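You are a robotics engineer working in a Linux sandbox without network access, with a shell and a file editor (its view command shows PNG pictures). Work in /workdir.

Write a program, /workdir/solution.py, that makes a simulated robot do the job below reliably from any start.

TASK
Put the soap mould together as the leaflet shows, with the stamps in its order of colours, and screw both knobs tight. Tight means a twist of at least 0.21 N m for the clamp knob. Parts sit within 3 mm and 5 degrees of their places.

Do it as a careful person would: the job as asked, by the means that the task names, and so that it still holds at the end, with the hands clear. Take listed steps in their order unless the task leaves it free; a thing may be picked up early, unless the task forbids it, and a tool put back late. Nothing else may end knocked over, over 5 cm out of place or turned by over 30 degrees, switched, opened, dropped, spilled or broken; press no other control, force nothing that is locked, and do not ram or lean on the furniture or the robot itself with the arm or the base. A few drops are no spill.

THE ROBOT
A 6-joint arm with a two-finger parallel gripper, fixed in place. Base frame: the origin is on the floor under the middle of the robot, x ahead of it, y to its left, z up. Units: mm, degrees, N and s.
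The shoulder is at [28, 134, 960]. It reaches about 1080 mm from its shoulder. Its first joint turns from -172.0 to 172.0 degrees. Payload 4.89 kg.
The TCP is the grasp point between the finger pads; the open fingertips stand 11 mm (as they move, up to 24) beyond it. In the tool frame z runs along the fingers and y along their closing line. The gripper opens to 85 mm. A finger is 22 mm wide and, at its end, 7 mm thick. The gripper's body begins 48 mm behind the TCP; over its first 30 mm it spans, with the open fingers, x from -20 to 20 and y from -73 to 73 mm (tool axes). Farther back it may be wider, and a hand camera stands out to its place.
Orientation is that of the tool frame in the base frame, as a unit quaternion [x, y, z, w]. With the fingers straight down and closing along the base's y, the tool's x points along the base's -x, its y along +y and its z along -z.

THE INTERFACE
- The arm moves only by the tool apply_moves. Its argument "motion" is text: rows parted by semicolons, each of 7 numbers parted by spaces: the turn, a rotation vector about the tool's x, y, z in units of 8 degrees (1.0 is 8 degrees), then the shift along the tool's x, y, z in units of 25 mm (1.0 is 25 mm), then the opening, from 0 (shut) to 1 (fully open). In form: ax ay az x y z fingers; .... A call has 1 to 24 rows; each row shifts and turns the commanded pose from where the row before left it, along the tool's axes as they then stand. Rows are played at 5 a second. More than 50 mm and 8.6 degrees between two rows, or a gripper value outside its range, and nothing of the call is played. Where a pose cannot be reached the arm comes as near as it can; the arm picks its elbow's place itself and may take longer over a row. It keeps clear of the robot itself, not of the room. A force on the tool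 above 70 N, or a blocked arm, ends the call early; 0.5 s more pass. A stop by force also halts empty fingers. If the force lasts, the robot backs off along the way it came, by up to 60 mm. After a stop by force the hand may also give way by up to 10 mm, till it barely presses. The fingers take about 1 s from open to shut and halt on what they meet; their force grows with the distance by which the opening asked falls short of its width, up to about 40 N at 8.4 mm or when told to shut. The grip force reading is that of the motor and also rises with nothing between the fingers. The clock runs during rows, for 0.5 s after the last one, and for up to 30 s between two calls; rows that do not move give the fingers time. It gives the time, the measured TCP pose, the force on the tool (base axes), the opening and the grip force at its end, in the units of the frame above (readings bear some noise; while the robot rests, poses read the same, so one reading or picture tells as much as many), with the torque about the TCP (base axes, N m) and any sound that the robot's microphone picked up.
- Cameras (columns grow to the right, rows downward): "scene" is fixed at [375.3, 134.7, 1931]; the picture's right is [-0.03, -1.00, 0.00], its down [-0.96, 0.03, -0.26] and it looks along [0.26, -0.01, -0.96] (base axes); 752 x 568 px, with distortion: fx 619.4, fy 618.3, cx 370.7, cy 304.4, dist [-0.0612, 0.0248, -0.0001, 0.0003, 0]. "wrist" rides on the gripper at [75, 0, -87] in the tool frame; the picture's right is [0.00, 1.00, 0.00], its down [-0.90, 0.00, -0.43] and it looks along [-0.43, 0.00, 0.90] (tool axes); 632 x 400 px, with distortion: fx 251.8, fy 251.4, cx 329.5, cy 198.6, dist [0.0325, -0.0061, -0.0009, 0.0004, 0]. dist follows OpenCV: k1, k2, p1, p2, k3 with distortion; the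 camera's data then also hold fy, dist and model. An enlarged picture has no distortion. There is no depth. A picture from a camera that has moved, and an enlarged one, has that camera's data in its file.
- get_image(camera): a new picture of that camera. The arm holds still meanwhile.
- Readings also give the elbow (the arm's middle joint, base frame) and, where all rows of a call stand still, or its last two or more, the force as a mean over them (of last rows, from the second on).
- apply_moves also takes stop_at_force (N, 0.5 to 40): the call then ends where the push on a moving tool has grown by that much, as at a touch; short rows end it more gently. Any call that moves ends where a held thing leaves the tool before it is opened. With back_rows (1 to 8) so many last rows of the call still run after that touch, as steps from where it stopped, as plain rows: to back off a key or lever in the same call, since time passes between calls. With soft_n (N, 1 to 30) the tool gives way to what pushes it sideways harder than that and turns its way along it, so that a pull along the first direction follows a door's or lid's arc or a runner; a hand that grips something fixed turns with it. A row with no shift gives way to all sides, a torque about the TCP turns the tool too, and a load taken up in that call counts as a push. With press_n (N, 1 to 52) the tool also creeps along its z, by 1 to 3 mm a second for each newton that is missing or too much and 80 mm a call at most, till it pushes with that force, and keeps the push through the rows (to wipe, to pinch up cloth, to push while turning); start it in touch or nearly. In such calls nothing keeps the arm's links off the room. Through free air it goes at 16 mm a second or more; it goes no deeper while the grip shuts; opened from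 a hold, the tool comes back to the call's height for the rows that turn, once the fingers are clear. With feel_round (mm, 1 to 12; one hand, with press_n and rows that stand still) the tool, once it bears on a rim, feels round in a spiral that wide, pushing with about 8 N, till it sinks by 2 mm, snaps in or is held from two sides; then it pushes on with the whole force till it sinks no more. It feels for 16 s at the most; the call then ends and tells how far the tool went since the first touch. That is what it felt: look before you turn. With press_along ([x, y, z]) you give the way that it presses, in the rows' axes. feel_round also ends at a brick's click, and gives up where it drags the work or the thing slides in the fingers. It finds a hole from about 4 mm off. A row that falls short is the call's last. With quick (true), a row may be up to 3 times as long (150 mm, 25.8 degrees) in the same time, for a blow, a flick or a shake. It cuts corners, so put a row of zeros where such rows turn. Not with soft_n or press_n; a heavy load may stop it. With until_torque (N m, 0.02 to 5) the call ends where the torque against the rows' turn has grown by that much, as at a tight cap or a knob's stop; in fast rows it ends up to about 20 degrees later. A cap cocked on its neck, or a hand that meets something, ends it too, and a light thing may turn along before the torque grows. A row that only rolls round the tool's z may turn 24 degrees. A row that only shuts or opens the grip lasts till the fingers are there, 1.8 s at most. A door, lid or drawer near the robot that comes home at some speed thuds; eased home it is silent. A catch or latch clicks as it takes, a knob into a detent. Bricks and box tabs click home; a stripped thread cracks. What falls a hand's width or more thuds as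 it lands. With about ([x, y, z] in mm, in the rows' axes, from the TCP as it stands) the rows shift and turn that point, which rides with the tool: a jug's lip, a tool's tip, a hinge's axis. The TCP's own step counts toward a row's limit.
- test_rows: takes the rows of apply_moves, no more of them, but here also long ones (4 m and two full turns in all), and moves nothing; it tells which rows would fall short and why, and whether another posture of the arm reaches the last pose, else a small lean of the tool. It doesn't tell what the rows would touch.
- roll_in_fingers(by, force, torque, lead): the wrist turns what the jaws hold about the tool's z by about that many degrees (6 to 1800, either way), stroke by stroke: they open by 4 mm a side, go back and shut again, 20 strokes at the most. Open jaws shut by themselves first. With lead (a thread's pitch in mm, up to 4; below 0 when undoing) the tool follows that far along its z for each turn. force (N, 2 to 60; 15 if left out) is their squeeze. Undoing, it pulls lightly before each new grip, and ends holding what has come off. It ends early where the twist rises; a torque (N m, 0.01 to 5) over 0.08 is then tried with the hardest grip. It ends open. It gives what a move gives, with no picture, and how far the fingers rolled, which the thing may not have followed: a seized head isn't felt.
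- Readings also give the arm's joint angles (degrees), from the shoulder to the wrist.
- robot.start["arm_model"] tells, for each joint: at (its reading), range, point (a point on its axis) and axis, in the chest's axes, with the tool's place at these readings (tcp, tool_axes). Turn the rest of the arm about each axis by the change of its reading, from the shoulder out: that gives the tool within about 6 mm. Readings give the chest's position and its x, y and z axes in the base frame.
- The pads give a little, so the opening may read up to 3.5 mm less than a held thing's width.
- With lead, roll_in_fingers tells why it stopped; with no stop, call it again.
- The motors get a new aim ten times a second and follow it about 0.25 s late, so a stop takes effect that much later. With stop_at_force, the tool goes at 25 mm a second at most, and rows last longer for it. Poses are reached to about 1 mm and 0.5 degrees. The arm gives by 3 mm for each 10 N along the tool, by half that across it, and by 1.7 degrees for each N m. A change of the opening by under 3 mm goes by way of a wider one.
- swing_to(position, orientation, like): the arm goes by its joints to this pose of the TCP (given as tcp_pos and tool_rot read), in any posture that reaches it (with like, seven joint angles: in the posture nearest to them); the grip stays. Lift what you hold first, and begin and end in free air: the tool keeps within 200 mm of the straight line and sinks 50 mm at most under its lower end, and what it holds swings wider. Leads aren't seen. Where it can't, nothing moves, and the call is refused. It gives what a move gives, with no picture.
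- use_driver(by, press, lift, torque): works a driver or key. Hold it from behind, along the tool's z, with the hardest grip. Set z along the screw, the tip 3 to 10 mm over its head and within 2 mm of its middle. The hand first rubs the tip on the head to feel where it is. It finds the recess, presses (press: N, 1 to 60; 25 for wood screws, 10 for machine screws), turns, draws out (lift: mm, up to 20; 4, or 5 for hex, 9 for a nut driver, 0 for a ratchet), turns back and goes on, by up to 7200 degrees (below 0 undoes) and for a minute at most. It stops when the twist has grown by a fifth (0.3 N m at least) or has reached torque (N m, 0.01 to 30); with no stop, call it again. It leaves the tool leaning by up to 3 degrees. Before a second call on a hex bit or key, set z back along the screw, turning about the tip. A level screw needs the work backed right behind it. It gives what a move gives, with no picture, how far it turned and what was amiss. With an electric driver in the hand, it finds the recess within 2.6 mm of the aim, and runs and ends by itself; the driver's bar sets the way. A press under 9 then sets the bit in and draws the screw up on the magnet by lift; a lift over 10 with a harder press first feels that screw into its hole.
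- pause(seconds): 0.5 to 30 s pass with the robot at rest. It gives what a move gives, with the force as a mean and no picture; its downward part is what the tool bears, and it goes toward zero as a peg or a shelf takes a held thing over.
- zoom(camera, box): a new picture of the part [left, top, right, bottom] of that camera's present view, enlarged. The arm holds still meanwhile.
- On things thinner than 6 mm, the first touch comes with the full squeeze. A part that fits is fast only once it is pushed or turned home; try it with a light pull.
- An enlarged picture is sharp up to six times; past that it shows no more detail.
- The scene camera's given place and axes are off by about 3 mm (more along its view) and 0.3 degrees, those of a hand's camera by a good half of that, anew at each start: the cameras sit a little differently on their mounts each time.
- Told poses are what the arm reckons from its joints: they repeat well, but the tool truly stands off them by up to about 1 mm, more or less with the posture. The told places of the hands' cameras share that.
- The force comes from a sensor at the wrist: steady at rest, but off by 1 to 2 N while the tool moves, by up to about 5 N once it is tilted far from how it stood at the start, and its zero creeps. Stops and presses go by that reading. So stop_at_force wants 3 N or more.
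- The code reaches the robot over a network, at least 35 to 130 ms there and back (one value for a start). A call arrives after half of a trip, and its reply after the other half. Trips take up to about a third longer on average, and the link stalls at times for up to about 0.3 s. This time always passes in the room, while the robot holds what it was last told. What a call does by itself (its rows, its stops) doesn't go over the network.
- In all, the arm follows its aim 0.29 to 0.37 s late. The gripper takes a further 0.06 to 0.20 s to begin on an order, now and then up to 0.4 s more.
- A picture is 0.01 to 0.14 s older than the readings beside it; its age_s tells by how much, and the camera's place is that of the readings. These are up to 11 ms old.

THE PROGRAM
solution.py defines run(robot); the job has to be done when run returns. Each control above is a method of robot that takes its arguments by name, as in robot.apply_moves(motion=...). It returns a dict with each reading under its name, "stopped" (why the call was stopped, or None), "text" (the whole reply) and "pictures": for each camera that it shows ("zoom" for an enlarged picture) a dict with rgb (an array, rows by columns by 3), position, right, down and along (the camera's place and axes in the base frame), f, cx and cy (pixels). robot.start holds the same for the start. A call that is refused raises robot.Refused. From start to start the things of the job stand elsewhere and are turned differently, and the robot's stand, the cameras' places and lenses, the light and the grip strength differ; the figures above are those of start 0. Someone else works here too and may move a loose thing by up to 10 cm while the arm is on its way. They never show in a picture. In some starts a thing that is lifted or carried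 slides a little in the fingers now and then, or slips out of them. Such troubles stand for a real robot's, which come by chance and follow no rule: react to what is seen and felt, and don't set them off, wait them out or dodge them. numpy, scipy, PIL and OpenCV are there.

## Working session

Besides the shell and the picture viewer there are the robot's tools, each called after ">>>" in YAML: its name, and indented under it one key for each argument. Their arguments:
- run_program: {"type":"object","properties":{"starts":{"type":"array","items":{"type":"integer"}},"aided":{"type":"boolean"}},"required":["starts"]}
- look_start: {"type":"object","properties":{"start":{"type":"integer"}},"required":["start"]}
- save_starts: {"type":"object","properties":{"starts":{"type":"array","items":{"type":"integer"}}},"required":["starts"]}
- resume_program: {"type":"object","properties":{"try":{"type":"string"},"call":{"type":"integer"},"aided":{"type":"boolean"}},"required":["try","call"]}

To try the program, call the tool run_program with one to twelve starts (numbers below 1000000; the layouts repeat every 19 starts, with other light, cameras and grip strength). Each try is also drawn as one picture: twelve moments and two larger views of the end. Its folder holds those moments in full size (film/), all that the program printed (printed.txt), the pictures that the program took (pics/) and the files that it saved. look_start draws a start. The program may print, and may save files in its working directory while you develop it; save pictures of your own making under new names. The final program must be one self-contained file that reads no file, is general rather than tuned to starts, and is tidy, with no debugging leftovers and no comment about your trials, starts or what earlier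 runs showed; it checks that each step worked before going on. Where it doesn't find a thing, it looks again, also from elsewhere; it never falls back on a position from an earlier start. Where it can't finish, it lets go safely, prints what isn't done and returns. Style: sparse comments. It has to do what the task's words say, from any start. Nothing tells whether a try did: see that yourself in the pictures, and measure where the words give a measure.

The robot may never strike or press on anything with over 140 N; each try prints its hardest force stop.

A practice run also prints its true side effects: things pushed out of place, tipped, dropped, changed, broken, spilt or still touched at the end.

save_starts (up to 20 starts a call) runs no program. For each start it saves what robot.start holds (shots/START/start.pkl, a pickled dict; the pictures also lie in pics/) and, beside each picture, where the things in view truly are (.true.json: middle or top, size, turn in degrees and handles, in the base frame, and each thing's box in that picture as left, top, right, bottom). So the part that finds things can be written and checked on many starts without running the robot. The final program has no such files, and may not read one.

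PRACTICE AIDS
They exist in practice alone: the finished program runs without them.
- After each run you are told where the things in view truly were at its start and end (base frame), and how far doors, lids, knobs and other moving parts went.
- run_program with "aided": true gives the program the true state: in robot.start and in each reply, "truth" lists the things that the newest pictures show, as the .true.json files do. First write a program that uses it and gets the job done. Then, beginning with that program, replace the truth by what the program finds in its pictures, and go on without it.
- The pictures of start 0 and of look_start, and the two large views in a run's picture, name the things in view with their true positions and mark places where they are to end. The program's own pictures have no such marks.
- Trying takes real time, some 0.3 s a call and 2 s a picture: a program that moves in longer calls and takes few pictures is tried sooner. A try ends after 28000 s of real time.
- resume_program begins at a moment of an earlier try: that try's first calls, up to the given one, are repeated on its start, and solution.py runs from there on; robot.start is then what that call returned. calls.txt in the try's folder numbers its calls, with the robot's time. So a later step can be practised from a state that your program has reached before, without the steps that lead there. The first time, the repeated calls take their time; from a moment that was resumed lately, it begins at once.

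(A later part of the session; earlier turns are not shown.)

```bash
cd /workdir && cat src/g_plan.py
```

```text
# ---------------------------------------------------------------- grips and moves

APPROACH = 32.0
DEPTHS = {SIDE: 18, END: 16, LONG: 16, SHORT: 16, KNOB: 15}
SCOOP_BITE, SCOOP_DEPTH, SCOOP_PLAY, OVERHANG = 4.5, 14.0, 18.0, 11.0
ASIDE = {END: 27, LONG: 28, SHORT: 16}  # off the middle, to keep clear of the studs and the crossings


class Grip:
    """hold is the part's pose in the tool's frame; play is how much wider than the part the fingers open.

    A fitting grip may put the part in its place. For a shallow one the fingertips feel their way down to the mat.
    A scooping one raises a board that lies flat to the slope given as scoop.
    """

    def __init__(self, hold, width, play, cost=0.0, fitting=True, shallow=False, scoop=0):
        self.hold, self.width, self.play, self.cost = hold, width, play, cost
        self.fitting, self.shallow, self.scoop = fitting, shallow, scoop


def hold_of(shape, closing, entry, offset, depth, pitch=0):
    """The hold with the fingertips this deep on a part; closing and entry are along the part's axes."""
    width, thickness = np.abs([closing, entry]) @ shape.size
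    lean = np.radians(pitch)
    tips = offset + 11 * np.cos(lean) * np.clip(pitch / 45, -1, 1), 0, depth - thickness / 2 - 11 * abs(np.sin(lean))
    axes = np.array([np.cross(closing, entry), closing, entry]).T
    return inv(pose(axes, 0) @ shift(*tips) @ turn(Y, pitch) @ shift(z=-tip_length(width)))


@functools.lru_cache(None)
def grips_of(shape):
    aside = ASIDE.get(shape, 0)
    steepest = 0 if shape is KNOB else 30 if shape.disc else 15
    ways = [(Y, sign * Z, DEPTHS.get(shape, 9.5)) for sign in (-1, 1)]
    offsets = [0]
    if not shape.disc:
        ways += [(Z, sign * Y, 11 if shape.thin else min(shape.size[1] - 1.8, 16)) for sign in (-1, 1)]
        ways += [(-closing, entry, depth) for closing, entry, depth in ways]
        offsets = {0} | {sign * (aside + more) for sign in (-1, 1) for more in (0, 18, 36)}
    grips = []
    for (closing, entry, depth), offset, pitch, share in itertools.product(
            ways, offsets, (0, 14, -14, 28, -28, 37, -37, 45, -45, 53, -53), (1, 0.8)):
        width, thickness = np.abs([closing, entry]) @ shape.size
        fitting = bool(entry[2] < 0 and abs(pitch) <= steepest)
        hold = hold_of(shape, closing, entry, offset, share * (depth + 7 * (abs(pitch) > 20 and thickness > 30)), pitch)
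        cost = abs(pitch) / 10 + 6 * (1 - share) + abs(abs(offset) - aside * fitting) / (4 if shape is SHORT else 12)
        cost += (offset > 0) * (2 if shape is SHORT else 0.3)
        for play, dearer in ((14, 0), (7, 2.5)):
            if all((shape.solid.moved(hold).distance(points) - radii).min() > 2
                   for points, radii in hand_balls(round(width + play))[1:]):
                grips.append(Grip(hold, width, play, cost + dearer, fitting))
        if shape.thin and closing[2] and pitch == 0 and share == 1:
            hold = hold_of(shape, closing, entry, offset, thickness)
            grips.append(Grip(hold, width, 7, cost + 15, fitting=False, shallow=True))
    for closing, offset, slope in itertools.product((Y, -Y), range(-60, 61, 20), (22, 34, 46)):
        if shape in BOARDS and abs(offset) < shape.size[0] / 5:
            hold = hold_of(shape, closing, -Z, offset, SCOOP_DEPTH)
            grips.append(Grip(hold, shape.size[1], 14, slope / 2 + abs(offset) / 12, fitting=False, scoop=slope))
    return sorted(grips, key=lambda grip: grip.cost)


def way_in(shape, T, grip):
    """The fingers' opening, and the tool's poses from where it arrives to where it shuts.

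    To scoop, the lower fingertip goes under the board's overhanging edge, raises that, and slides further in.
    """
    if not grip.scoop or upward(T) != 1:
        return grip.width + grip.play, [T @ inv(grip.hold)]
    face, opening = np.sign(T[2, 1]), grip.width + SCOOP_PLAY
    hinge, lip = (shape.size * (0, -face, end) / 2 for end in (-1, 1))
    rising = [T @ about(hinge, turn(X, -face * slope))
              for slope in np.linspace(0, grip.scoop - 90 + angle(T[:3, 2], Z), 8)]
    under, tool = (rising[-1] @ shift(y=face * more) @ inv(grip.hold) for more in (SCOOP_PLAY / 2, 1.5))
    bite = SCOOP_BITE / np.cos(np.radians(grip.scoop))
    tip_only = under @ shift(z=bite - tip_length(opening) + carry(grip.hold, lip)[2])
    arc = [shift(*carry(step, lip) - carry(rising[-1], lip)) @ tip_only for step in rising]
    return opening, [raised(arc[0], -4)] + arc + [under, under, tool]


def tipped(place, seat, x, y, z, roll, pitch):
    """A board's pose at its slot's mouth, shifted and tipped over its leading corner by shares of the full angles."""
    corner = place.shape.size * (0.5, 0.5, -0.5)
    tip = turn(Y, pitch * place.tipping[1]) @ turn(X, -roll * place.tipping[0])
    return seat @ shift(x, y, z + place.mouth) @ about(corner, tip)


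class Move:
    """Take the part as it lies at start with this grip, and leave it at end."""

    def __init__(self, cost, start, grip, end, final):
        self.cost, self.start, self.grip, self.end, self.final = cost, start, grip, end, final


class Planner:
    """Finds a way to take a part to its place, putting it down in between where one grip will not do."""

    def __init__(self, bench, part, place):
        self.bench, self.part, self.shape, self.place = bench, part, part.shape, place
        self.obstacles = Obstacles(bench.solids(part))
        self.seat = functools.lru_cache(None)(self.best_seat)
        self.skews = (0,)  # leans of the pads against a part that is too far off for a square grip

    def crowding(self, T, grip):
        """The cost of taking or leaving the part at T with this grip."""
        bench, (opening, way) = self.bench, way_in(self.shape, T, grip)
        first, last = way[0], way[-1]
        if first[2, 2] > (-0.5 if len(way) == 1 else 0):
            return np.inf
        if not all(map(bench.arm.reaches, (first, raised(last, 50), first @ shift(z=-50)))):
            return np.inf
        needed = -2 if grip.shallow else 1.2
        if bench.room(first, self.obstacles, opening) < needed or bench.room(last, self.obstacles, grip.width) < needed:
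            return np.inf
        least = min(bench.room(first @ shift(z=-back), self.obstacles, opening) for back in (8, 20, APPROACH))
        if least < 1.2:
            return np.inf
        return 0.6 * max(0, 8 - least) + (bench.arm.posture(first)[0] / 130) ** 2 + angle(first[:3, 2], -Z) / 40

    def best_start(self, T, grip):
        if self.shape.disc and self.shape is not KNOB and abs(T[2, 2]) < 0.99:
            T = T @ turn(Z, bearing(T[2, :2]))
        pads = carry(inv(grip.hold), 12 * Z)
        skews = self.skews if T is self.part.T else (0,)
        starts = [(abs(skew) / 3, T @ twin @ about(pads, turn(X, skew))) for twin in self.shape.twins for skew in skews]
        found = [(cost + self.crowding(start, grip), start) for cost, start in starts
                 if sum(max(apart(start @ inv(grip.hold), tool)) < 10 for tool in self.part.missed) < 2]
        return min(found + [(np.inf, None)], key=lambda pair: pair[0])

    def best_seat(self, grip):
        place, found = self.place, [(np.inf, None)]
        for twin in self.shape.twins:
            seat = self.bench.mould @ place.T @ twin
            cost = self.crowding(seat, Grip(grip.hold, grip.width, min(grip.play, 10)))
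            above = [raised(seat, place.mouth + 40)] + ([tipped(place, seat, -2, -2, -2, 1, 1)] if place.tipping else [])
            if cost < np.inf and all(self.bench.room(T @ inv(grip.hold), self.obstacles, grip.width) > 1.5 for T in above):
                found.append((cost, seat))
        return min(found, key=lambda pair: pair[0])

    def direct(self, T):
        best = Move(np.inf, None, None, None, True)
        for grip in grips_of(self.shape):
            if grip.cost > best.cost - 0.5:
                break
            if grip.fitting:
                cost, start = self.best_start(T, grip)
                if grip.cost + cost < best.cost and grip.cost + cost + self.seat(grip)[0] < best.cost:
                    best = Move(grip.cost + cost + self.seat(grip)[0], start, grip, self.seat(grip)[1], True)
        return best

    def spots(self):
        """Free spots on the mat and the table, the roomiest and handiest first."""
        bench = self.bench
        grid = np.array([(x, y, 0) for x in range(-200, 200, 30) for y in range(-580, 600, 30)], float)
        grid[:, 2] = [floor_at(point) for point in grid]
        points = carry(bench.frame, grid)
        room = np.min([solid.distance(points) for solid in self.obstacles.solids[2:]], axis=0)
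        reach = np.linalg.norm((points - bench.arm.origin)[:, :2], axis=1)
        merit = np.minimum(room, 130) - 0.2 * np.abs(reach - 660) - 0.05 * np.linalg.norm(points - self.part.T[:3, 3], axis=1)
        spots = []
        for index in np.argsort(-merit):
            if room[index] > 30 and all(np.linalg.norm(points[index] - old) > 70 for old in spots):
                spots.append(points[index])
        return spots[:30]

    def others(self, rack=True):
        """All obstacles but the table and the mat, with or without the rack."""
        solids = self.obstacles.solids
        return Obstacles(solids[2:] if rack else solids[2:3] + solids[len(self.bench.fixed):])

    def rests(self, stances):
        """Poses with the part at rest in one of these stances. A thin board stands only in the rack."""
        return self.rack_rests(stances) if self.shape.thin else self.free_rests(stances)

    def free_rests(self, stances):
        skin, others = self.shape.solid.skin(12), self.others()
        corners = Solid(np.eye(4), self.shape.size / 2 + 8).skin(400)
        for spot, yaw, stance in itertools.product(self.spots, range(0, 360, 45), stances):
            T = shift(*spot) @ turn(Z, yaw) @ shift(z=np.abs(stance[2, :3]) @ self.shape.size / 2) @ stance
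            around = self.bench.local(carry(T, corners))
            if (len(set(map(floor_at, around))) == 1 and around[:, 0].min() > TABLE_X[0] + 12
                    and others.room(carry(T, skin)) > 15):
                yield T

    def rack_rests(self, stances):
        skin = self.shape.solid.skin(8)
        for stance, (y, slot), yaw in itertools.product(stances, RACK_SLOTS.items(), (0, 180)):
            up = upward(stance)
            for x in RACK_X if up == 0 else [np.mean(RACK_X)]:
                T = self.bench.frame @ shift(x, y, MAT + self.shape.size[up] / 2) @ turn(Z, yaw) @ stance
                if up != 1 and slot < 6 and self.others(rack=False).room(carry(T, skin)) > 8:
                    yield T

    def overhanging_rests(self):
        """Poses with a board flat on the table, one long edge standing out over the table's front."""
        skin, x = self.shape.solid.skin(12), TABLE_X[0] + self.shape.size[2] / 2 - OVERHANG
        for y, twin in itertools.product((480, 450, 520, 560, 380, 300, 220, 140, -480), (np.eye(4), turn(Z, 180))):
            T = self.bench.table @ shift(x, y, TABLE + self.shape.size[1] / 2) @ turn(Z, -90) @ turn(X, 90) @ twin
            if self.others().room(carry(T, skin)) > 15:
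                yield T

    def parking(self, grip):
        """Where to put down a part that is held in this way."""
        stances = [np.eye(4), turn(X, 90), turn(X, -90), turn(X, 180), turn(Y, 90), turn(Y, -90)]
        for rests, stance in itertools.product((self.rests, self.free_rests), stances):
            if (stance @ inv(grip.hold))[2, 2] < -0.5:
                for T in rests([stance]):
                    if self.crowding(T, grip) < np.inf:
                        return T
        raise Trouble("there is nowhere to put the %s down" % self.shape.name)

    def staged(self, T, stages, choices=8):
        """The best first move of a way that leads through these stages, each a source of resting poses."""
        if not stages:
            return self.direct(T) if self.place else Move(0, None, None, None, True)
        start = functools.lru_cache(None)(lambda grip: self.best_start(T, grip))
        found, dead_ends = [], 0
        for rest in stages[0]():
            for grip in grips_of(self.shape):
                if (rest @ inv(grip.hold))[2, 2] < -0.5 and start(grip)[0] < np.inf and self.crowding(rest, grip) < np.inf:
                    cost = grip.cost + start(grip)[0] + self.crowding(rest, grip) + self.staged(rest, stages[1:], 1).cost
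                    if cost < np.inf:
                        found.append(Move(cost, start(grip)[1], grip, rest, False))
                    dead_ends += cost == np.inf
                    break
            if len(found) >= choices or dead_ends >= 2 * choices:
                break
        return min(found + [Move(np.inf, None, None, None, False)], key=lambda move: move.cost)

    def next_move(self):
        """None if there is no way. Without a place, the move only takes the part out of the way."""
        T, up = self.part.T, upward(self.part.T)
        upright, on_end, as_it_is = (functools.partial(self.rests, stances) for stances in (
            [np.eye(4)], [turn(Y, 90), turn(Y, -90)], [turn(X, 90 * np.sign(T[2, 1]) if up == 1 else 180)]))
        if max((T @ twin)[2, 2] for twin in self.shape.twins) > 0.6:
            ways = [[], [upright]]
        elif up == 0 or self.shape.disc and up == 1:
            ways = [[upright]]
        elif up == 1 and self.shape in BOARDS:
            ways = [[upright], [self.overhanging_rests, upright]] + [[on_end, upright]] * (self.shape is not SIDE)
        else:
            ways = [[on_end, upright], [as_it_is, on_end, upright]]
        ways = ways if self.place else [ways[-1][:1]]
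        for self.skews, stages in [((0,), stages) for stages in ways] + [((-18, -10, 10, 18), ways[-1])]:
            move = self.staged(T, stages)
            if move.cost < np.inf:
                return move
        return None
```

```bash
cd /workdir && cat src/h_job.py
```

```text
# ---------------------------------------------------------------- looking

STATIONS = ((-170, 0), (-170, 380), (40, 380), (40, 0), (40, -380), (-170, -380))
BASE_VIEWS = (((-110, 0, 290), 180, 0), ((-40, 110, 250), 115, 0), ((-60, 0, 230), 180, 12),  # place, heading, pitch
              ((-40, -110, 250), 255, 0), ((-190, 0, 260), 180, -12))


class Scout:
    """Takes the camera round the bench and keeps the bench's list of parts true."""

    def __init__(self, arm, eye, bench):
        self.arm, self.eye, self.bench = arm, eye, bench
        self.white = self.order = None

    def aim_camera(self, place, heading, pitch):
        """Takes the camera to a place in the mould's frame, or as near to it as there is room."""
        bench = self.bench
        obstacles = Obstacles(bench.solids())
        place, home = carry(bench.frame, place), np.array([520, bench.frame[1, 3], place[2] + bench.frame[2, 3]])
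        for share in np.linspace(0, 1, 31):
            T = downward((0, 0, 0), heading + bearing(bench.frame[:3, 0]), pitch - 45 * share * (pitch > 0))
            T = shift(*(place + share * (home - place) - carry(T, CAMERA[:3, 3]))) @ T
            if bench.room(T, obstacles, self.arm.opening) > 22:
                return bench.go(T)
        raise Trouble("there is no clear place to look from")

    def panoramas(self, spots, height):
        stations = []
        for x, y in spots:
            self.aim_camera((x, y, height), 180, 10)
            stations.append(self.eye.panorama())
        return stations

    def find_mould(self):
        for place in ((580, 220, 1200), (680, 220, 1150), (500, 50, 1150), (500, 400, 1150)):
            self.bench.go(downward(place, 180, 5))
            T = find_base(self.eye.panorama())
            if T is not None:
                return self.bench.set_mould(T)
        raise Trouble("the base is not to be seen")

    def calibrate(self, views):
        """Views of the base from several sides give both its pose and the camera's seat on the hand."""
        slack = (5, 5, 3, 0.3, 0.3, 2)
        T, _ = fit(BASE, self.bench.mould, views[:2], (), slack, 5, (3, 2, 1))
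        T, backing = fit(BASE, T, views, (), slack, 0, (4, 3, 2, 1.2, 0.7, 0.5, 0.5), self.eye)
        if backing < 0.6:
            raise Trouble("the base does not look as it should")
        self.bench.set_mould(T)

    def read_leaflet(self):
        frame = self.bench.frame
        for place in ((-90, 0, 400), (-130, -80, 380), (-130, 80, 380), (-40, 0, 430)):
            self.aim_camera(place, 180, -28)
            room = [(x, y, z) for x, z in ((120, TABLE), (370, 240)) for y in (-300, 300)]
            T = find_leaflet(self.eye.shoot(carry(frame, room), 1)[0], frame)
            if T is not None:
                self.bench.set_leaflet(T)
                plan = read_plan(self.eye.shoot(carry(T, [(x, y, 0) for x in (0, 210) for y in (-50, -150)]), 1)[0], T)
                if plan:
                    self.white, self.order = plan
                    return
        raise Trouble("the leaflet cannot be read")

    def first_look(self):
        self.find_mould()
        views = []
        for place, heading, pitch in BASE_VIEWS:
            self.aim_camera(place, heading, pitch)
            views += self.eye.shoot(carry(self.bench.mould, BASE.edges[:, :3]), 2.2)
        self.calibrate(views)
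        self.read_leaflet()
        stations = self.panoramas(STATIONS, 450)
        self.calibrate(views + sum(stations, []))
        take_stock(stations, self.bench, (-290, 330), (-665, 665), self.white, (MAT, TABLE))
        self.search()

    def check_mould(self):
        """The mat can be pushed along the table, and what stands on it goes with it."""
        bench, views = self.bench, []
        for place, heading, pitch in BASE_VIEWS[:2]:
            self.aim_camera(place, heading, pitch)
            views += self.eye.shoot(carry(bench.mould, BASE.edges[:, :3]), 2.2)
        solids = [part.solid for part in bench.parts]
        fits = [fit(BASE, bench.mould, views, solids, (5, 5, 0.2, 0.05, 0.05, 2), search, (4, 3, 2, 1.2, 0.7, 0.5))
                for search in (0, 10, 30)]
        T, backing = max(fits, key=lambda found: found[1])
        if backing > 0.6 and BASE.stray(T, bench.mould) > 1.2:
            for part in bench.parts:
                if floor_at(bench.local(part.T[:3, 3])) > TABLE:
                    part.T = T @ inv(bench.mould) @ part.T
            bench.set_mould(T)

    def search(self, around=None):
        """Looks for missing parts, first round a point if one is given, then all over the table."""
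        bench, heights = self.bench, (MAT, TABLE, 0, 12, WALL_TOP)
        if around is not None and any(map(bench.missing, KIT)):
            x, y, _ = bench.local(around)
            stations = self.panoramas(((x - 60, y - 100), (x - 150, y), (x - 60, y + 100)), 340)
            take_stock(stations, bench, (max(x - 260, -330), x + 260), (y - 270, y + 270), self.white, heights)
        if any(map(bench.missing, KIT)):
            stations = self.panoramas(np.add(STATIONS, np.random.uniform(-50, 50, 2)), 430)
            take_stock(stations, bench, (-330, 400), (-665, 665), self.white, heights)

    def sighting(self, part, views=None):
        """The part in the given views, or from where the hand is."""
        if views is None:
            views = self.eye.shoot(part.solid.skin(25), 2)
        return Sighting(part.shape, views, self.bench.solids(part), self.white)

    def inspect(self, part):
        """Measures a part from close by. If it is no longer there, it is searched for."""
        bench, shape, views = self.bench, part.shape, []
        lower = 25 if upward(part.T) == 0 else 0
        for lean, around in ((30 + lower, 35), (14 + lower, -60)):
            bench.go(bench.vantage(part.T[:3, 3], 190 + shape.size[0] / 4, lean, around))
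            views += self.sighting(part).views
        T, sureness = self.sighting(part, views).recognise(part.T, 4)
        if sureness < 0.66:
            bench.forget(part)
            raise Trouble("a %s is not where it was" % shape.name)
        part.T = T

    def measure_hold(self):
        """Sees how the held part sits in the fingers. False if that is not to be made out."""
        bench, part = self.bench, self.bench.held
        part.T = self.arm.T @ bench.hold
        skin = part.solid.skin(25)
        sighting = self.sighting(part, self.eye.shoot(np.vstack([skin, skin - 6 * Z]), 2))
        if not sighting.views:
            return False
        hold, sureness = sighting.held(bench.hold)
        if sureness > 0.6:
            bench.hold = hold
        return sureness > 0.6


# ---------------------------------------------------------------- handling

# Steps of a board's leading corner at the slot's mouth: shares of the start's offsets along and across, more
# millimetres along and across, height, and shares of the roll and pitch.
TIP_IN = ((1, 1, 0, 0, 6, 1, 1), (1, 1, 0, 0, 1, 1, 1), (1, 1, 0, 0, -2, 1, 1), (1, 1, 0, 0, -2.5, 1, 1),
          (0, 1, 0, 0, -2.5, 1, 1), (0, 1, 1, 0, -2.5, 1, 1), (0, 1, 1, 0, -2.5, 1, 0.5), (0, 1, 1, 0, -2.5, 1, 0),
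          (0, 1, 1, 0, -3, 1, 0), (0, 0, 1, 0, -3.5, 1, 0), (0, 0, 1, 1.2, -3.5, 1, 0), (0, 0, 1, 1.2, -3.5, 1, 0),
          (0, 0, 1, 1.2, -3.5, 0.66, 0), (0, 0, 1, 1.2, -3.5, 0.33, 0), (0, 0, 1, 1.2, -3.5, 0, 0),
          (0, 0, 1, 1, -4, -0.1, 0), (0, 0, 0, 0, -5, 0, 0), (0, 0, 0, 0, -7, 0, 0), (0, 0, 0, 0, -7, 0, 0))
DROP_HEIGHT, GROOVE_NUDGE = 11.0, 1.5
THREAD_PITCH, THREAD_START, TIGHT = 1.25, 9.0, 0.35


class Hand:
    """Picks parts up, puts them down and fits them."""

    def __init__(self, robot, arm, bench, scout):
        self.robot, self.arm, self.bench, self.scout = robot, arm, bench, scout
        self.grip = None

    def holding(self):
        return self.grip.width - min(4.5, 0.6 * self.grip.width) < self.arm.width < self.grip.width + 2.5

    def check_hold(self):
        if not self.holding():
            raise Trouble("the %s has left the fingers" % self.bench.held.shape.name)

    def reach_in(self, tool, shallow=False):
        """Takes the open fingers straight ahead to this pose, but not into anything."""
        arm = self.arm
        arm.settle(tool @ shift(z=4 - APPROACH), 0.5)
        before = arm.still()
        arm.move(tool @ shift(z=2.5 * shallow), stride=4 if shallow else 45, stop_at_force=8, rest=2)
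        push = (before - arm.force) @ tool[:3, 2]
        if gap(arm.T, tool)[2] > 2.5:
            raise Trouble("the fingers met something on their way in")
        if push > 2:
            arm.aim = arm.T
            arm.move(arm.T @ shift(z=-0.2 * push - 0.6))

    def shut(self, part, grip, tool):
        arm = self.arm
        arm.set_fingers(grip.width - 14 if grip.shallow else 0)  # the tips come forward as the fingers shut
        arm.still()
        self.grip = grip
        if not self.holding():
            raise Trouble("the fingers did not close on the %s" % part.shape.name)
        offset = gap(tool, arm.T)
        self.bench.held, self.bench.hold = part, shift(-offset[0], 0, -offset[2]) @ grip.hold

    def pick(self, part, move):
        arm, bench, grip = self.arm, self.bench, move.grip
        opening, way = way_in(part.shape, move.start, grip)
        if abs(arm.width - opening) > 1.5:
            arm.set_fingers(opening)
        bench.go(way[0] @ shift(z=-APPROACH))
        slack = np.r_[0.3 + 1.2 * (np.abs(part.T[2, :3]) < 0.7), 0.3, 0.3, 0.5]
        T, sureness = self.scout.sighting(part).fit(part.T, slack)
        if sureness < 0.6 or apart(T, part.T)[0] > 3:
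            raise Trouble("a %s is not where it was" % part.shape.name)
        way, part.T = [T @ inv(part.T) @ tool for tool in way], T
        self.reach_in(way[0], grip.shallow)
        if len(way) > 1:
            arm.play(way[1:-1])
            arm.opening = grip.width + 2
            arm.move(way[-1], rest=1)
        self.shut(part, grip, way[-1])
        inside = (np.abs(bench.local(T[:3, 3])[:2]) < BASE.size[:2] / 2).all()
        lift = np.clip(25 + bench.mould[2, 3] + WALL_TOP * inside - T[2, 3], 25, 50)
        if not arm.move(raised(arm.aim, 12), raised(arm.aim, lift), stride=12, rest=1):
            raise Trouble("the %s did not come up" % part.shape.name)
        self.check_hold()
        self.scout.measure_hold()

    def true_up(self, side, inward):
        """Grips a fitted side where it belongs, which sets it upright, and presses it to one wall of its groove."""
        bench, planner = self.bench, Planner(self.bench, side, None)
        grips = [Grip(grip.hold, grip.width, 22, grip.cost) for grip in grips_of(SIDE) if grip.hold[2, 2] < -0.999]
        grip = min(grips, key=lambda grip: grip.cost + planner.best_start(side.T, grip)[0])
        cost, start = planner.best_start(side.T, grip)
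        if cost < np.inf:
            tool = start @ inv(grip.hold)
            self.arm.set_fingers(grip.width + grip.play)
            bench.go(tool @ shift(z=-APPROACH))
            self.reach_in(tool)
            self.shut(side, grip, tool)
            self.arm.move(shift(*GROOVE_NUDGE * (1 if inward else -1) * start[:3, 1]) @ tool)
            self.push_home(tool)
            self.let_go()

    def present(self, T, height):
        """Takes the held part to some height over T. True if it is seen how it then sits in the fingers."""
        self.bench.go(raised(T, height) @ inv(self.bench.hold))
        self.check_hold()
        return self.scout.measure_hold()

    def let_go(self):
        arm, bench = self.arm, self.bench
        arm.aim = arm.T
        bench.held.T = arm.T @ bench.hold
        bench.held = None
        arm.set_fingers(self.grip.width + min(self.grip.play, 10))
        arm.move(arm.aim @ shift(z=-APPROACH - 10), stride=14, rest=1)

    def set_down(self, T):
        arm, bench = self.arm, self.bench
        slotted = bench.held.shape.thin and upward(T) != 1
        self.present(T, 25 + RACK_HEIGHT * slotted)
        tool = T @ inv(bench.hold)
        arm.settle(raised(tool, 12 + RACK_HEIGHT * slotted), 0.25 if slotted else 1)
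        if slotted:
            self.push_home(tool, (1.8, 2.8))
            arm.move(raised(arm.T, -10), stride=2.5, stop_at_force=12, rest=1)
        else:
            arm.move(raised(tool, -2), stride=2.5, stop_at_force=5, rest=2)
            self.check_hold()
        self.let_go()

    def push_home(self, tool, wiggles=()):
        """Lowers the held part, with wiggles of these radii where it catches. True if it gets down to this height."""
        arm = self.arm
        for radius in (*wiggles, None):
            arm.move(pose(tool[:3, :3], (*arm.aim[:2, 3], tool[2, 3] - 2.5)), stride=4, stop_at_force=10, rest=2)
            self.check_hold()
            height = arm.T[2, 3] - tool[2, 3]
            if height < 1.8 or not radius:
                return height < 1.8
            middle = raised(tool, height - 2.5)
            circles = zip(np.linspace(0.8, radius, 18), np.arange(18) * np.pi / 3)
            arm.play([shift(r * np.cos(a), r * np.sin(a)) @ middle for r, a in circles] + [middle])

    def check_slide(self, hold, limit):
        """The held part should still sit as it did."""
        bench = self.bench
        seen, bench.hold = bench.hold, hold
        if bench.held.shape.stray(hold, seen) > limit:
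            raise Trouble("the %s has slid in the fingers" % bench.held.shape.name)

    def tip_in(self, place, seat):
        """Feeds the held board into its slots corner first. False if it is left riding on their rims."""
        arm, hold = self.arm, self.bench.hold
        along, across = place.tipping[2:]
        arm.travel(tipped(place, seat, -along, -across, 12, 1, 1) @ inv(hold), rest=2)
        before = arm.force
        arm.play([tipped(place, seat, x - a * along, y - b * across, z, roll, pitch) @ inv(hold)
                  for a, b, x, y, z, roll, pitch in TIP_IN])
        self.check_hold()
        if place.shape is SIDE:
            return arm.move(shift(*-GROOVE_NUDGE * seat[:3, 1]) @ arm.aim)
        self.scout.measure_hold()
        self.check_slide(hold, 3.5)
        return (arm.force - before)[2] < 10

    def drop_in(self, seat):
        """Lets a board fall the last bit, as pushing it from the fingers could lever a side; then presses on it."""
        arm, part = self.arm, self.bench.held
        self.let_go()
        opening, top = arm.opening, seat[2, 3] + part.shape.size[2] / 2 + tip_length(0)
        tool = pose((swing(arm.T[:3, 2], -Z) @ arm.T)[:3, :3], (*(seat @ inv(self.bench.hold))[:2, 3], top))
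        arm.set_fingers(0)
        arm.move(raised(tool, DROP_HEIGHT + 2))
        arm.move(raised(tool, -2), stride=4, stop_at_force=8, rest=2)
        part.T = raised(seat, arm.T[2, 3] - top)
        arm.aim = arm.T
        arm.move(raised(tool, 26))
        arm.set_fingers(opening)

    def insert(self, place, seat):
        arm, bench, shape = self.arm, self.bench, place.shape
        for attempt in range(3 if shape.disc else 2):
            aim, hold = shift(*np.random.uniform(-0.7, 0.7, 2) * (attempt > 0)) @ seat, bench.hold
            if not self.present(aim, place.mouth + (14 if shape.disc else 24)):
                raise Trouble("the %s does not sit in the fingers as it should" % shape.name)
            if shape.thin:  # seen edge-on, it shows that it has slid but hardly how
                self.check_slide(hold, 2.2)
            tool = aim @ inv(bench.hold)
            if bench.room(tool, Obstacles(bench.solids()), self.grip.width + 4) < -2:
                raise Trouble("the %s has slid too far in the fingers" % shape.name)
            if shape is KNOB:
                level = swing(tool[:3, 2], -Z) @ tool
                tool = shift(*(aim[:3, 3] + THREAD_START * Z - (level @ bench.hold)[:3, 3])) @ level
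            if not place.tipping:
                arm.settle(raised(tool, place.mouth + 4 - THREAD_START * (shape is KNOB)))
            wiggles = (1.0,) if shape in BOARDS else (1.8,) if shape is BAR else (1.8, 2.8)
            falls = shape in (END, LONG, SHORT)
            if (not place.tipping or self.tip_in(place, aim)) and self.push_home(raised(tool, DROP_HEIGHT * falls), wiggles):
                return self.screw(seat) if shape is KNOB else self.drop_in(seat) if falls else self.let_go()
            arm.aim = arm.T
            arm.move(raised(arm.T, 4), raised(arm.T, place.mouth + 14 - arm.T[2, 3] + tool[2, 3]), stride=10)
        raise Jam("the %s does not go in" % shape.name)

    def screw(self, seat):
        """Turns the held knob down its stud until the twist says that it is tight."""
        arm, bench = self.arm, self.bench
        knob, stopped = bench.held, None
        for _ in range(6):
            stopped = arm.read(self.robot.roll_in_fingers(by=900, force=25, torque=TIGHT, lead=THREAD_PITCH))["stopped"]
            if stopped:
                break
        knob.tight = "twist" in (stopped or "")
        self.let_go()
        knob.T = pose(seat[:3, :3], (*seat[:2, 3], knob.T[2, 3]))

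    def recover(self):
        """Leaves the hand empty and clear after some trouble."""
        arm, bench = self.arm, self.bench
        arm.aim = arm.T
        arm.still()
        if bench.held and not self.holding():
            bench.held.T = arm.T @ bench.hold
            bench.forget(bench.held)
            bench.held = None
        if bench.held:
            rise = bench.mould[2, 3] + STUD_TOP + 10 - carry(arm.T @ bench.hold, bench.held.shape.solid.skin(400))[:, 2].min()
            arm.move(raised(arm.T, np.clip(rise, 0, 70)), stride=12, stop_at_force=25)
            self.set_down(Planner(bench, bench.held, None).parking(Grip(bench.hold, self.grip.width, 7, shallow=True)))
        else:
            if self.grip and arm.opening < self.grip.width:
                arm.set_fingers(arm.width + 12)
            if bench.room(arm.T, Obstacles(bench.solids()), arm.width) < 25:
                arm.move(arm.T @ shift(z=-APPROACH), stride=14, stop_at_force=15)


# ---------------------------------------------------------------- the job

class Job:
    def __init__(self, robot):
        self.arm = Arm(robot)
        self.bench = Bench(self.arm)
        self.scout = Scout(self.arm, Eye(robot, self.arm), self.bench)
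        self.hand = Hand(robot, self.arm, self.bench, self.scout)
        self.left, self.last = None, None

    def seated(self, part, place):
        seat = self.bench.mould @ place.T
        if part.shape.disc:
            off, tilt = np.linalg.norm(part.T[:3, 3] - seat[:3, 3]), angle(part.T[:3, 2], seat[:3, 2])
        else:
            off, tilt = min((apart(part.T @ twin, seat) for twin in part.shape.twins), key=lambda pair: pair[1])
        return off < 2.4 and tilt < 4 and (part.tight or part.shape is not KNOB)

    def choose(self, place):
        bench = self.bench
        if any(part.shape is place.shape for part in bench.gone) and bench.missing(place.shape):
            self.scout.search([part for part in bench.gone if part.shape is place.shape][-1].T[:3, 3])
        elif bench.missing(place.shape):
            self.scout.search()
        loose = [part for part in bench.parts if part.shape is place.shape and not part.fitted]
        if not loose:
            raise Trouble("no %s is to be seen" % place.shape.name)

        def rank(part):
            distance = np.linalg.norm(bench.local(part.T[:3, 3]) - place.T[:3, 3])
            return distance > 20, part.failures, part is not self.last, upward(part.T) != 2, distance

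        return min(loose, key=rank)

    def make_room(self, part, place):
        """Puts aside the loose part that lies nearest to this one or to its place."""
        bench = self.bench
        points = np.vstack([part.solid.skin(10), place.shape.solid.moved(bench.mould @ place.T).skin(10)])
        others = [other for other in bench.parts if other is not part and not other.fitted]
        for other in sorted(others, key=lambda other: other.solid.distance(points).min()):
            if other.solid.distance(points).min() < 50:
                self.scout.inspect(other)
                move = Planner(bench, other, None).next_move()
                if move:
                    self.hand.pick(other, move)
                    return self.hand.set_down(move.end)

    def advance(self, place):
        """One grip toward filling the place. True once a part is seen to sit there."""
        scout, hand = self.scout, self.hand
        part = self.last = self.choose(place)
        part.failures += 1
        self.arm.opening = place.shape.size[1] + 14
        scout.inspect(part)
        if not self.seated(part, place):
            move = Planner(self.bench, part, place).next_move()
            if not move:
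                part.missed.clear()
                if part.failures > 1:
                    self.make_room(part, place)
                raise Trouble("there is no room to grip a %s" % place.shape.name)
            part.missed.append(move.start @ inv(move.grip.hold))
            hand.pick(part, move)
            part.missed.clear()
            if not move.final:
                hand.set_down(move.end)
                part.failures -= 1
                return False
            hand.insert(place, move.end)
            part.T, sureness = scout.sighting(part).fit(part.T, (1.2, 1.2, 1.2, 1.5, 1.5, 1.5))
            if sureness < 0.7 or not self.seated(part, place):
                return False
        part.T, part.fitted = self.bench.mould @ place.T, True
        return True

    def square_sides(self, inward):
        """A side that leans a little in its groove keeps the other parts out."""
        for part in self.bench.parts:
            if part.shape is SIDE and part.fitted:
                seat = part.T
                self.hand.true_up(part, inward)
                part.T = seat

    def fill(self, place):
        troubles, mended, squared = 0, 0, place.shape is not BAR or self.bench.fitted(BAR)
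        for _ in range(18):
            try:
                if mended < troubles:
                    self.hand.recover()
                    if troubles % 3 == 0 or not squared:
                        self.scout.check_mould()
                mended = troubles
                if not squared:
                    squared = True
                    self.square_sides(place.shape is BAR)
                if self.advance(place):
                    return
            except Trouble as trouble:
                print("%s; trying again" % trouble)
                troubles += 1
                squared &= not isinstance(trouble, Jam)
        raise Trouble("the %s could not be fitted" % place.shape.name)

    def assemble(self):
        self.scout.first_look()
        self.left = places(self.scout.order)
        while self.left:
            self.fill(self.left[0])
            self.left.pop(0)

    def stand_clear(self):
        if self.bench.held:
            self.hand.recover()
        self.arm.opening = FULL_OPEN if self.bench.room(self.arm.T, Obstacles(self.bench.solids()), FULL_OPEN) > 5 else self.arm.opening
        self.bench.go(downward((450, 230, 1090), 180))


def run(robot):
    job = Job(robot)
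    for stage in (job.assemble, job.stand_clear):
        try:
            stage()
        except (Trouble, robot.Refused) as trouble:
            print("Stopped: %s." % trouble)
    if job.left == []:
        print("The mould is together and both knobs are tight.")
    else:
        print("Not done: %s." % ("all parts" if job.left is None else ", ".join(place.shape.name for place in job.left)))
```

```bash
cd /workdir && cat src/f_find.py
```

```text
# ---------------------------------------------------------------- finding things

class Mosaic:
    """The pictures from one place, laid out on a level plane; rows run along its x, columns along its y."""

    def __init__(self, views, frame, xs, ys, grain=1.0):
        self.plane = frame @ shift(xs[0], ys[0]) @ np.diag([grain, grain, 1, 1])
        size = int((ys[1] - ys[0]) / grain), int((xs[1] - xs[0]) / grain)
        total, weight = np.zeros(size[::-1] + (3,), np.float32), np.zeros(size[::-1], np.float32)
        for view in views:
            plane = inv(view.T) @ self.plane
            lens = np.array([[view.f, 0, view.centre[0]], [0, view.f, view.centre[1]], [0, 0, 1]])
            warp = functools.partial(cv2.warpPerspective, M=lens @ plane[:3, [1, 0, 3]], dsize=size,
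                                     flags=cv2.INTER_LINEAR | cv2.WARP_INVERSE_MAP)
            ahead = np.add.outer(plane[2, 0] * np.arange(size[1]), plane[2, 1] * np.arange(size[0])) + plane[2, 3] > 0
            share = warp(cv2.distanceTransform(view.free(), cv2.DIST_L1, 3)) * ahead
            blur = max(0.1, 0.4 * grain * view.f / abs(carry(inv(frame), view.T[:3, 3])[2]))
            total += warp(cv2.GaussianBlur(view.rgb, (0, 0), blur)) * share[..., None]
            weight += share
        self.valid = weight > 1
        self.rgb = np.rint(total / np.maximum(weight, 1e-3)[..., None]).astype(np.uint8)

    def place(self, pixel):
        return carry(self.plane, (*pixel, 0))

    def edge_field(self):
        """Each pixel's edge as a vector at twice its normal's angle, at most 1 long."""
        logs = np.log(self.rgb + np.float32(25))
        down, across = (cv2.Scharr(logs, cv2.CV_32F, dx, 1 - dx, scale=1 / 32) for dx in (0, 1))
        field = np.dstack([(down ** 2 - across ** 2).sum(2), 2 * (down * across).sum(2)])
        inside = cv2.erode(self.valid.astype(np.uint8), np.ones((3, 3)))
        return field * (inside / (np.linalg.norm(field, axis=2) + 0.06 ** 2))[..., None]


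def hsv(rgb):
    """Hue in degrees, saturation and value."""
    rgb = np.asarray(rgb, np.float32)
    return np.moveaxis(cv2.cvtColor(rgb.reshape(-1, 1, 3) + 1, cv2.COLOR_RGB2HSV).reshape(rgb.shape), -1, 0)


def patches(mask, least):
    """The pixels of each connected patch."""
    labels, _ = ndimage.label(cv2.morphologyEx(mask.astype(np.uint8), cv2.MORPH_OPEN, np.ones((3, 3))))
    found = [np.argwhere(labels[box] == n + 1) + (box[0].start, box[1].start)
             for n, box in enumerate(ndimage.find_objects(labels))]
    return [pixels for pixels in found if len(pixels) >= least]


def find_base(views):
    """The base's pose, by its red mark."""
    mosaic = Mosaic(views, shift(z=BENCH_HEIGHT - TABLE), (250, 1100), (-450, 900))
    hue, saturation, _ = hsv(mosaic.rgb)
    for pixels in patches(mosaic.valid & (np.abs((hue + 182) % 360 - 180) < 16) & (saturation > 0.35), 500):
        middle = pixels.mean(0)
        spread, axes = np.linalg.eigh(np.cov(pixels.T))
        width, length = np.sqrt(12 * spread)
        if width < 16 and 100 < length < 135:
            place = mosaic.place(middle)
            T = shift(*place) @ turn(Z, bearing(axes[:, 0] * np.sign(axes[:, 0] @ place[:2]))) @ shift(x=93)
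            T, backing = fit(BASE, T, views, slack=(6, 6, 6, 0.3, 0.3, 2), search=8, reaches=(5, 3, 2, 1))
            if backing > 0.5:
                return T
    return None


def find_leaflet(view, frame):
    """The leaflet's pose, by its pale margin against the table."""
    logs = np.log(view.rgb + np.float32(10))
    pale = cv2.GaussianBlur(logs[..., 2] - logs[..., 0], (0, 0), 1.5)
    rim, outward = [], []
    for x in np.linspace(-200, 200, 16):
        rim, outward = rim + [(x, -148.5, 0)], outward + [-Y]
    for y, side in itertools.product(np.linspace(-140, 20, 10), (-1, 1)):
        rim, outward = rim + [(210 * side, y, 0)], outward + [side * X]
    places = np.array([(x, y, 0) for x in range(100, 300, 4) for y in range(-140, 140, 4)], float)
    best = -np.inf, None
    for yaw in np.arange(-24, 24, 1.5):
        lead = 0
        for step in (-10, 8):
            points = carry(leaflet_pose(0, 0, yaw), np.add(rim, step * np.array(outward))) + places[:, None]
            pixels = view.project(carry(frame, points)).astype(np.float32)
            lead = lead - np.sign(step) * cv2.remap(pale, pixels[..., 0], pixels[..., 1], cv2.INTER_LINEAR,
                                                    borderMode=cv2.BORDER_REPLICATE).mean(1)
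        if lead.max() > best[0]:
            best = lead.max(), frame @ leaflet_pose(*places[lead.argmax(), :2], yaw)
    T, backing = fit(LEAFLET, best[1], [view], slack=(6, 6, 6, 1, 2, 2), reaches=(7, 4, 2.5, 1.5))
    return T if backing > 0.5 else None


def read_plan(view, leaflet):
    """The paper's colour, and the stamps' colours peg by peg, from the panel that shows the mould from above."""
    xs, ys = np.arange(10, 195, 0.5), np.arange(-62, -140, -0.5)
    panel = view.colours(carry(leaflet, np.stack(np.broadcast_arrays(xs, ys[:, None], 0), -1)))
    white = np.percentile(panel, 80, axis=(0, 1))
    hue, saturation, value = hsv(panel / white * 200)
    found = patches(ndimage.binary_fill_holes((saturation > 0.3) & (value > 25)), 8000)
    if len(found) != 1:
        return None
    low, high = np.percentile(found[0], [0.5, 99.5], axis=0)
    red = found[0][(np.abs((hue + 182) % 360 - 180) < 12)[tuple(found[0].T)] & (saturation > 0.55)[tuple(found[0].T)]]
    if len(red) < 100:
        return None
    way = np.sign(np.median(red[:, 0]) - (low + high)[0] / 2)
    hues = []
    for peg in PEGS:
        row, column = np.rint((low + high) / 2 - way * (high - low) * peg / BASE.size[:2]).astype(int)
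        hues.append(hsv(np.mean(panel[row - 5:row + 6, column - 5:column + 6] / white * 200, axis=(0, 1)))[0])
    order = [min(HUES, key=lambda colour: abs((h - HUES[colour] + 180) % 360 - 180)) for h in hues]
    return (white, order) if all(order.count(colour) == KIT[STAMPS[colour]] for colour in HUES) else None


def looks_like(material, rgb):
    hue, saturation, value = hsv(rgb)
    (h0, h1), (s0, s1), (v0, v1) = MATERIALS[material]
    return ((hue - h0) % 360 <= h1 - h0) & (s0 <= saturation) & (saturation <= s1) & (v0 <= value) & (value <= v1)


class Layer:
    """The table as the pictures from several places show it at one height: what lies at that height agrees."""
    GRAIN = 1.5

    def __init__(self, stations, frame, xs, ys, white):
        self.frame = frame
        self.mosaics = [Mosaic(views, frame, xs, ys, self.GRAIN) for views in stations]
        self.count = np.maximum(sum(mosaic.valid.astype(np.float32) for mosaic in self.mosaics), 1)
        self.edges = sum(mosaic.edge_field() for mosaic in self.mosaics) / self.count[..., None]
        self.white = white

    def share(self, material):
        return sum(looks_like(material, m.rgb * (200 / self.white)) * m.valid / self.count for m in self.mosaics)

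    def lines(self):
        """The middles and directions of the straight edges."""
        ends = [cv2.createLineSegmentDetector().detect(m.rgb[..., 0].copy())[0] for m in self.mosaics]
        ends = np.vstack([np.zeros((0, 4))] + [e.reshape(-1, 4) for e in ends if e is not None])[:, ::-1]
        lines = []
        for a, b in sorted(ends.reshape(-1, 2, 2), key=lambda ab: -np.linalg.norm(ab[0] - ab[1])):
            if np.linalg.norm(b - a) * self.GRAIN > 35 and not any(
                    np.linalg.norm((a + b) / 2 - middle) < 40 and np.abs(np.array([a - middle, b - middle]) @ across).max() < 1.2
                    for middle, _, across in lines):
                along = unit(b - a)
                lines.append(((a + b) / 2, along, np.array([-along[1], along[0]])))
        return lines

    def discs(self, shape):
        """Scores and places of round patches of the shape's colour."""
        radius = np.hypot(*np.mgrid[-20:21, -20:21]) * self.GRAIN / (shape.size[0] / 2)
        core, rim = (radius > 0.4) & (radius < 0.9), (radius > 1.3) & (radius < 1.7)
        score = cv2.filter2D(self.share(shape.material), -1, core / core.sum() - rim / rim.sum())
        peaks = np.argwhere((score > 0.25) & (score == ndimage.maximum_filter(score, 21)))
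        return [(score[tuple(peak)], shift(*self.mosaics[0].place(peak))) for peak in peaks]

    def rectangles(self, material, length, width):
        """Scores and poses of level rectangles of this size and colour."""
        long, short = round(length / self.GRAIN), round(width / self.GRAIN)
        maps = np.dstack([self.edges, self.share(material)]).astype(np.float32)
        size = np.array([long + 50, short + 6])
        found = []
        for middle, along, across in self.lines:
            origin = middle - size[0] * along - size[1] * across
            strip = cv2.warpAffine(maps, np.c_[across, along, origin][::-1], 2 * size[::-1],
                                   flags=cv2.INTER_LINEAR | cv2.WARP_INVERSE_MAP)
            crosswise = strip[..., :2] @ (along[0] ** 2 - along[1] ** 2, 2 * along[0] * along[1])
            flanks = np.maximum(cv2.blur(-crosswise, (1, long)), 0)
            heads = np.maximum(cv2.blur(crosswise, (short, 2)), 0) + 0.1
            colour = cv2.blur(strip[..., 2], (max(short - 2, 1), long))
            score = np.minimum(colour / 0.6, 1) * np.cbrt(
                np.roll(flanks, short // 2, 1) * np.roll(flanks, short // 2 - short, 1)
                * np.sqrt(np.roll(heads, long // 2, 0) * np.roll(heads, long // 2 - long, 0)))
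            score = score[long // 2:-long // 2, short // 2:-short // 2]
            peak = np.unravel_index(score.argmax(), score.shape)
            if score[peak] > 0.25:
                place = self.mosaics[0].place(origin + (peak[0] + long // 2) * along + (peak[1] + short // 2) * across)
                found.append((score[peak], pose((self.frame @ turn(Z, bearing(along)))[:3, :3], place)))
        return found


def upward(T):
    """Which of a part's axes is nearest to upright."""
    return int(np.abs(T[2, :3]).argmax())


def colour_match(shape, T, views, solids, white):
    """The share of the part's upper face that has its colour."""
    up = upward(T)
    grid = np.array(list(itertools.product((-0.8, -0.45, 0.45, 0.8), repeat=3))) * shape.size / 2
    if shape.disc:
        grid[:, :2] *= 0.8 if up == 2 else 0.5
    grid[:, up] = np.sign(T[2, up]) * shape.size[up] / 2
    points = carry(T, grid)
    near = [solid for solid in solids if solid.distance(T[:3, 3]) < shape.size.max() / 2 + 120]
    seen = [points[view.shows(points, near, -0.5)] for view in views]
    colours = [view.colours(some) for view, some in zip(views, seen) if len(some)]
    return looks_like(shape.material, np.vstack(colours) * (200 / white)).mean() if colours else 0.5


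def rest_poses(shape, T, solids):
    """The ways that a part could lie at about T, level or leaning on what is under it."""
    obstacles, up = Obstacles(solids), upward(T)
    level = pose((swing(T[:3, up] * np.sign(T[2, up]), Z) @ T)[:3, :3], T[:3, 3])
    foot = shape.solid.skin(max(2.5, shape.size.max() / 60)) @ level[:3, :3].T
    foot = foot[foot[:, 2] < foot[:, 2].min() + 0.01] * (1, 1, 0)
    found = []
    for nudge in (0 * X, 5 * X, -5 * X, 5 * Y, -5 * Y):
        heights = obstacles.ground(T[:3, 3] + nudge + foot + (shape.size[up] / 2 + 8) * Z)
        plane = optimize.linprog([0, 0, 1], -foot - Z, -heights, bounds=(None, None)).x
        if plane is not None:
            normal = unit(np.r_[-plane[:2], 1])
            rest = pose((swing(Z, normal) @ level)[:3, :3], (*T[:2, 3], plane[2] + shape.size[up] / 2 / normal[2]))
            if abs(rest[2, 3] - T[2, 3]) < 11 and all(np.any(np.array(apart(rest, old)) > (2, 2.5)) for old in found):
                found.append(rest)
    return found


class Sighting:
    """Some views of one part."""

    def __init__(self, shape, views, solids, white):
        self.shape, self.views, self.solids, self.white = shape, views, solids, white

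    def fit(self, T, slack, reaches=(1.8, 1.2, 0.7, 0.5), search=0.0):
        """The pose near T that fits best, and how sure it is by edges and colour."""
        T, backing = fit(self.shape, T, self.views, self.solids, slack, search, reaches)
        return T, backing * min(1, 0.3 + colour_match(self.shape, T, self.views, self.solids, self.white) / 0.8)

    def best(self, fits):
        return max(fits, key=lambda found: found[1] + 0.06 * self.shape.disc * found[0][2, 2])

    def slots_shown(self, T):
        """How well the edges across a board bear this pose out: they alone tell where its slots are."""
        found, total = tally(traces_of(self.shape, T, self.views, self.solids, lengthwise=False), T)
        return found - total / 2

    def held(self, hold):
        """How a part that sat like this sits in the fingers now, and how sure that is.

        It may have sunk and pivoted between the pads; of two poses that look alike, the nearer is believed.
        """
        shape, tool, across = self.shape, self.views[0].tool, np.abs(hold[1, :3]) > 0.7
        down = tool[:3, :3] @ unit(tool[2, :3] * (-1, 0, -1))
        level, pads = np.cross(down, tool[:3, 1]), carry(tool, 16 * Z)
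        loose = 6 if shape.disc else 1

        def refit(guess, give, spin, reaches=(1.5, 1, 0.6, 0.5)):
            slack = np.r_[np.where(across, 0.5, give), np.where(across, spin, 0.5)]
            return fit(shape, guess, self.views, self.solids, slack, 0, reaches)

        def merit(guess):
            way, turned = carry(guess @ inv(T), pads) - pads, apart(guess, T)[1] / loose
            sunk = np.interp(way @ down, (-3, 0, 1, 6), (2, 0.2, 0, 1))
            doubt = 0.3 * min(abs(way @ level), 4) ** 2 + sunk + min(0.3 * turned, 1)
            return tally(traces, guess, strict=True)[0] - doubt

        T, _ = refit(tool @ hold, 0.1, 0.1, (2.5, 1.5, 0.8, 0.5))
        traces = traces_of(shape, T, self.views, self.solids)
        guesses = sorted((shift(*drop * down) @ about(pads, turn(tool[:3, 1], pitch * min(loose, 2.5))) @ T
                          for drop in np.arange(-3, 16, 1.5) for pitch in np.arange(-13.5, 14, 1.5)), key=merit)
        unmoved = refit(T, 0.5, 0.3 * loose)
        slid = max((refit(guess, 1.5, 1.5 * loose, (2.5, 1.5, 0.8, 0.5)) for guess in guesses[-8:]),
                   key=lambda found: merit(found[0]))
        clear = merit(slid[0]) > merit(unmoved[0]) + 0.6 and shape.stray(slid[0], T) > 2.2
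        T, sureness = slid if clear else unmoved
        return inv(tool) @ T, sureness

    def recognise(self, T, search):
        """Like fit, for a part that lies loose and may be tilted or either way up."""
        shape = self.shape
        slack = (4, 4, 3, 6, 6, 10) if shape.disc else (4, 4, 3, 3, 3, 3)
        T, _ = self.best(self.fit(guess, slack, reaches, radius) for guess in [T] + rest_poses(shape, T, self.solids)
                         for radius, reaches in ((0, (1.8, 1.2, 0.7)), (search, (3, 2, 1.2, 0.7))))
        spins = [turn(Z, yaw) for yaw in ((0, 15, 30) if shape is KNOB else (0,))]
        fits = [self.fit(T @ flip @ spin, (2, 2, 2, 2, 2, 8)) for flip in (np.eye(4), turn(X, 180)) for spin in spins]
        T, sureness = self.best(fits) if shape.disc else max(fits, key=lambda found: found[1] + self.slots_shown(found[0]) / 50)
        resting = [self.fit(guess, (1, 1, 0.5, 0.5, 0.5, 2)) for guess in rest_poses(shape, T, self.solids)]
        return max([(T, sureness - 0.03)] + resting, key=lambda found: found[1])


def take_stock(stations, bench, xs, ys, white, heights):
    """Adds to the bench's list the missing parts that lie on this stretch of the table, at one of these heights."""
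    views = sum(stations, [])
    layer = functools.lru_cache(6)(lambda z: Layer(stations, bench.frame @ shift(z=z), xs, ys, white))

    def hints(shape):
        if shape.disc:
            return [hint for z in {15 * round((z + 6) / 15) for z in heights} for hint in layer(z).discs(shape)]
        return [(score, T @ shift(z=-shape.size[up] / 2) @ turn(X, 90 * (2 - up)))
                for up in (2, 1) for z in {5 * round((z + shape.size[up]) / 5) for z in heights}
                for score, T in layer(z).rectangles(shape.material, shape.size[0], shape.size[3 - up])]

    def taken(shape, T):
        core = carry(T, np.outer(np.linspace(-0.3, 0.3, 9), X) * shape.size)
        inside = [part.solid.distance(core) < shape.size.min() / 2 for part in bench.parts]
        inside += [bench.leaflet.distance(core) < 6, BASE.solid.distance(bench.local(core)) < 0]
        return (np.any(inside, axis=0).mean() > 0.5 or abs(bench.local(T[:3, 3])[1]) > TABLE_Y[1] - 10
                or sum(part.shape is shape and apart(part.T, T)[0] < 12 for part in bench.gone) > 1)

    for shape in sorted(KIT, key=lambda shape: -shape.size[0]):
        tried, found = [], []
        sighting = Sighting(shape, views, bench.solids(), white)
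        for score, T in sorted(hints(shape) if bench.missing(shape) else [], key=lambda hint: -hint[0]):
            if len(tried) < 2 + 2 * bench.missing(shape) and all(apart(T, old)[0] > 12 for old in tried) and not taken(shape, T):
                tried.append(T)
                T, sureness = sighting.recognise(T, 4)
                found.append((score + sureness, T))
        for merit, T in sorted(found, key=lambda pair: -pair[0]):
            if merit > 1.05 and bench.missing(shape) and not taken(shape, T):
                bench.parts.append(Part(shape, T))
```

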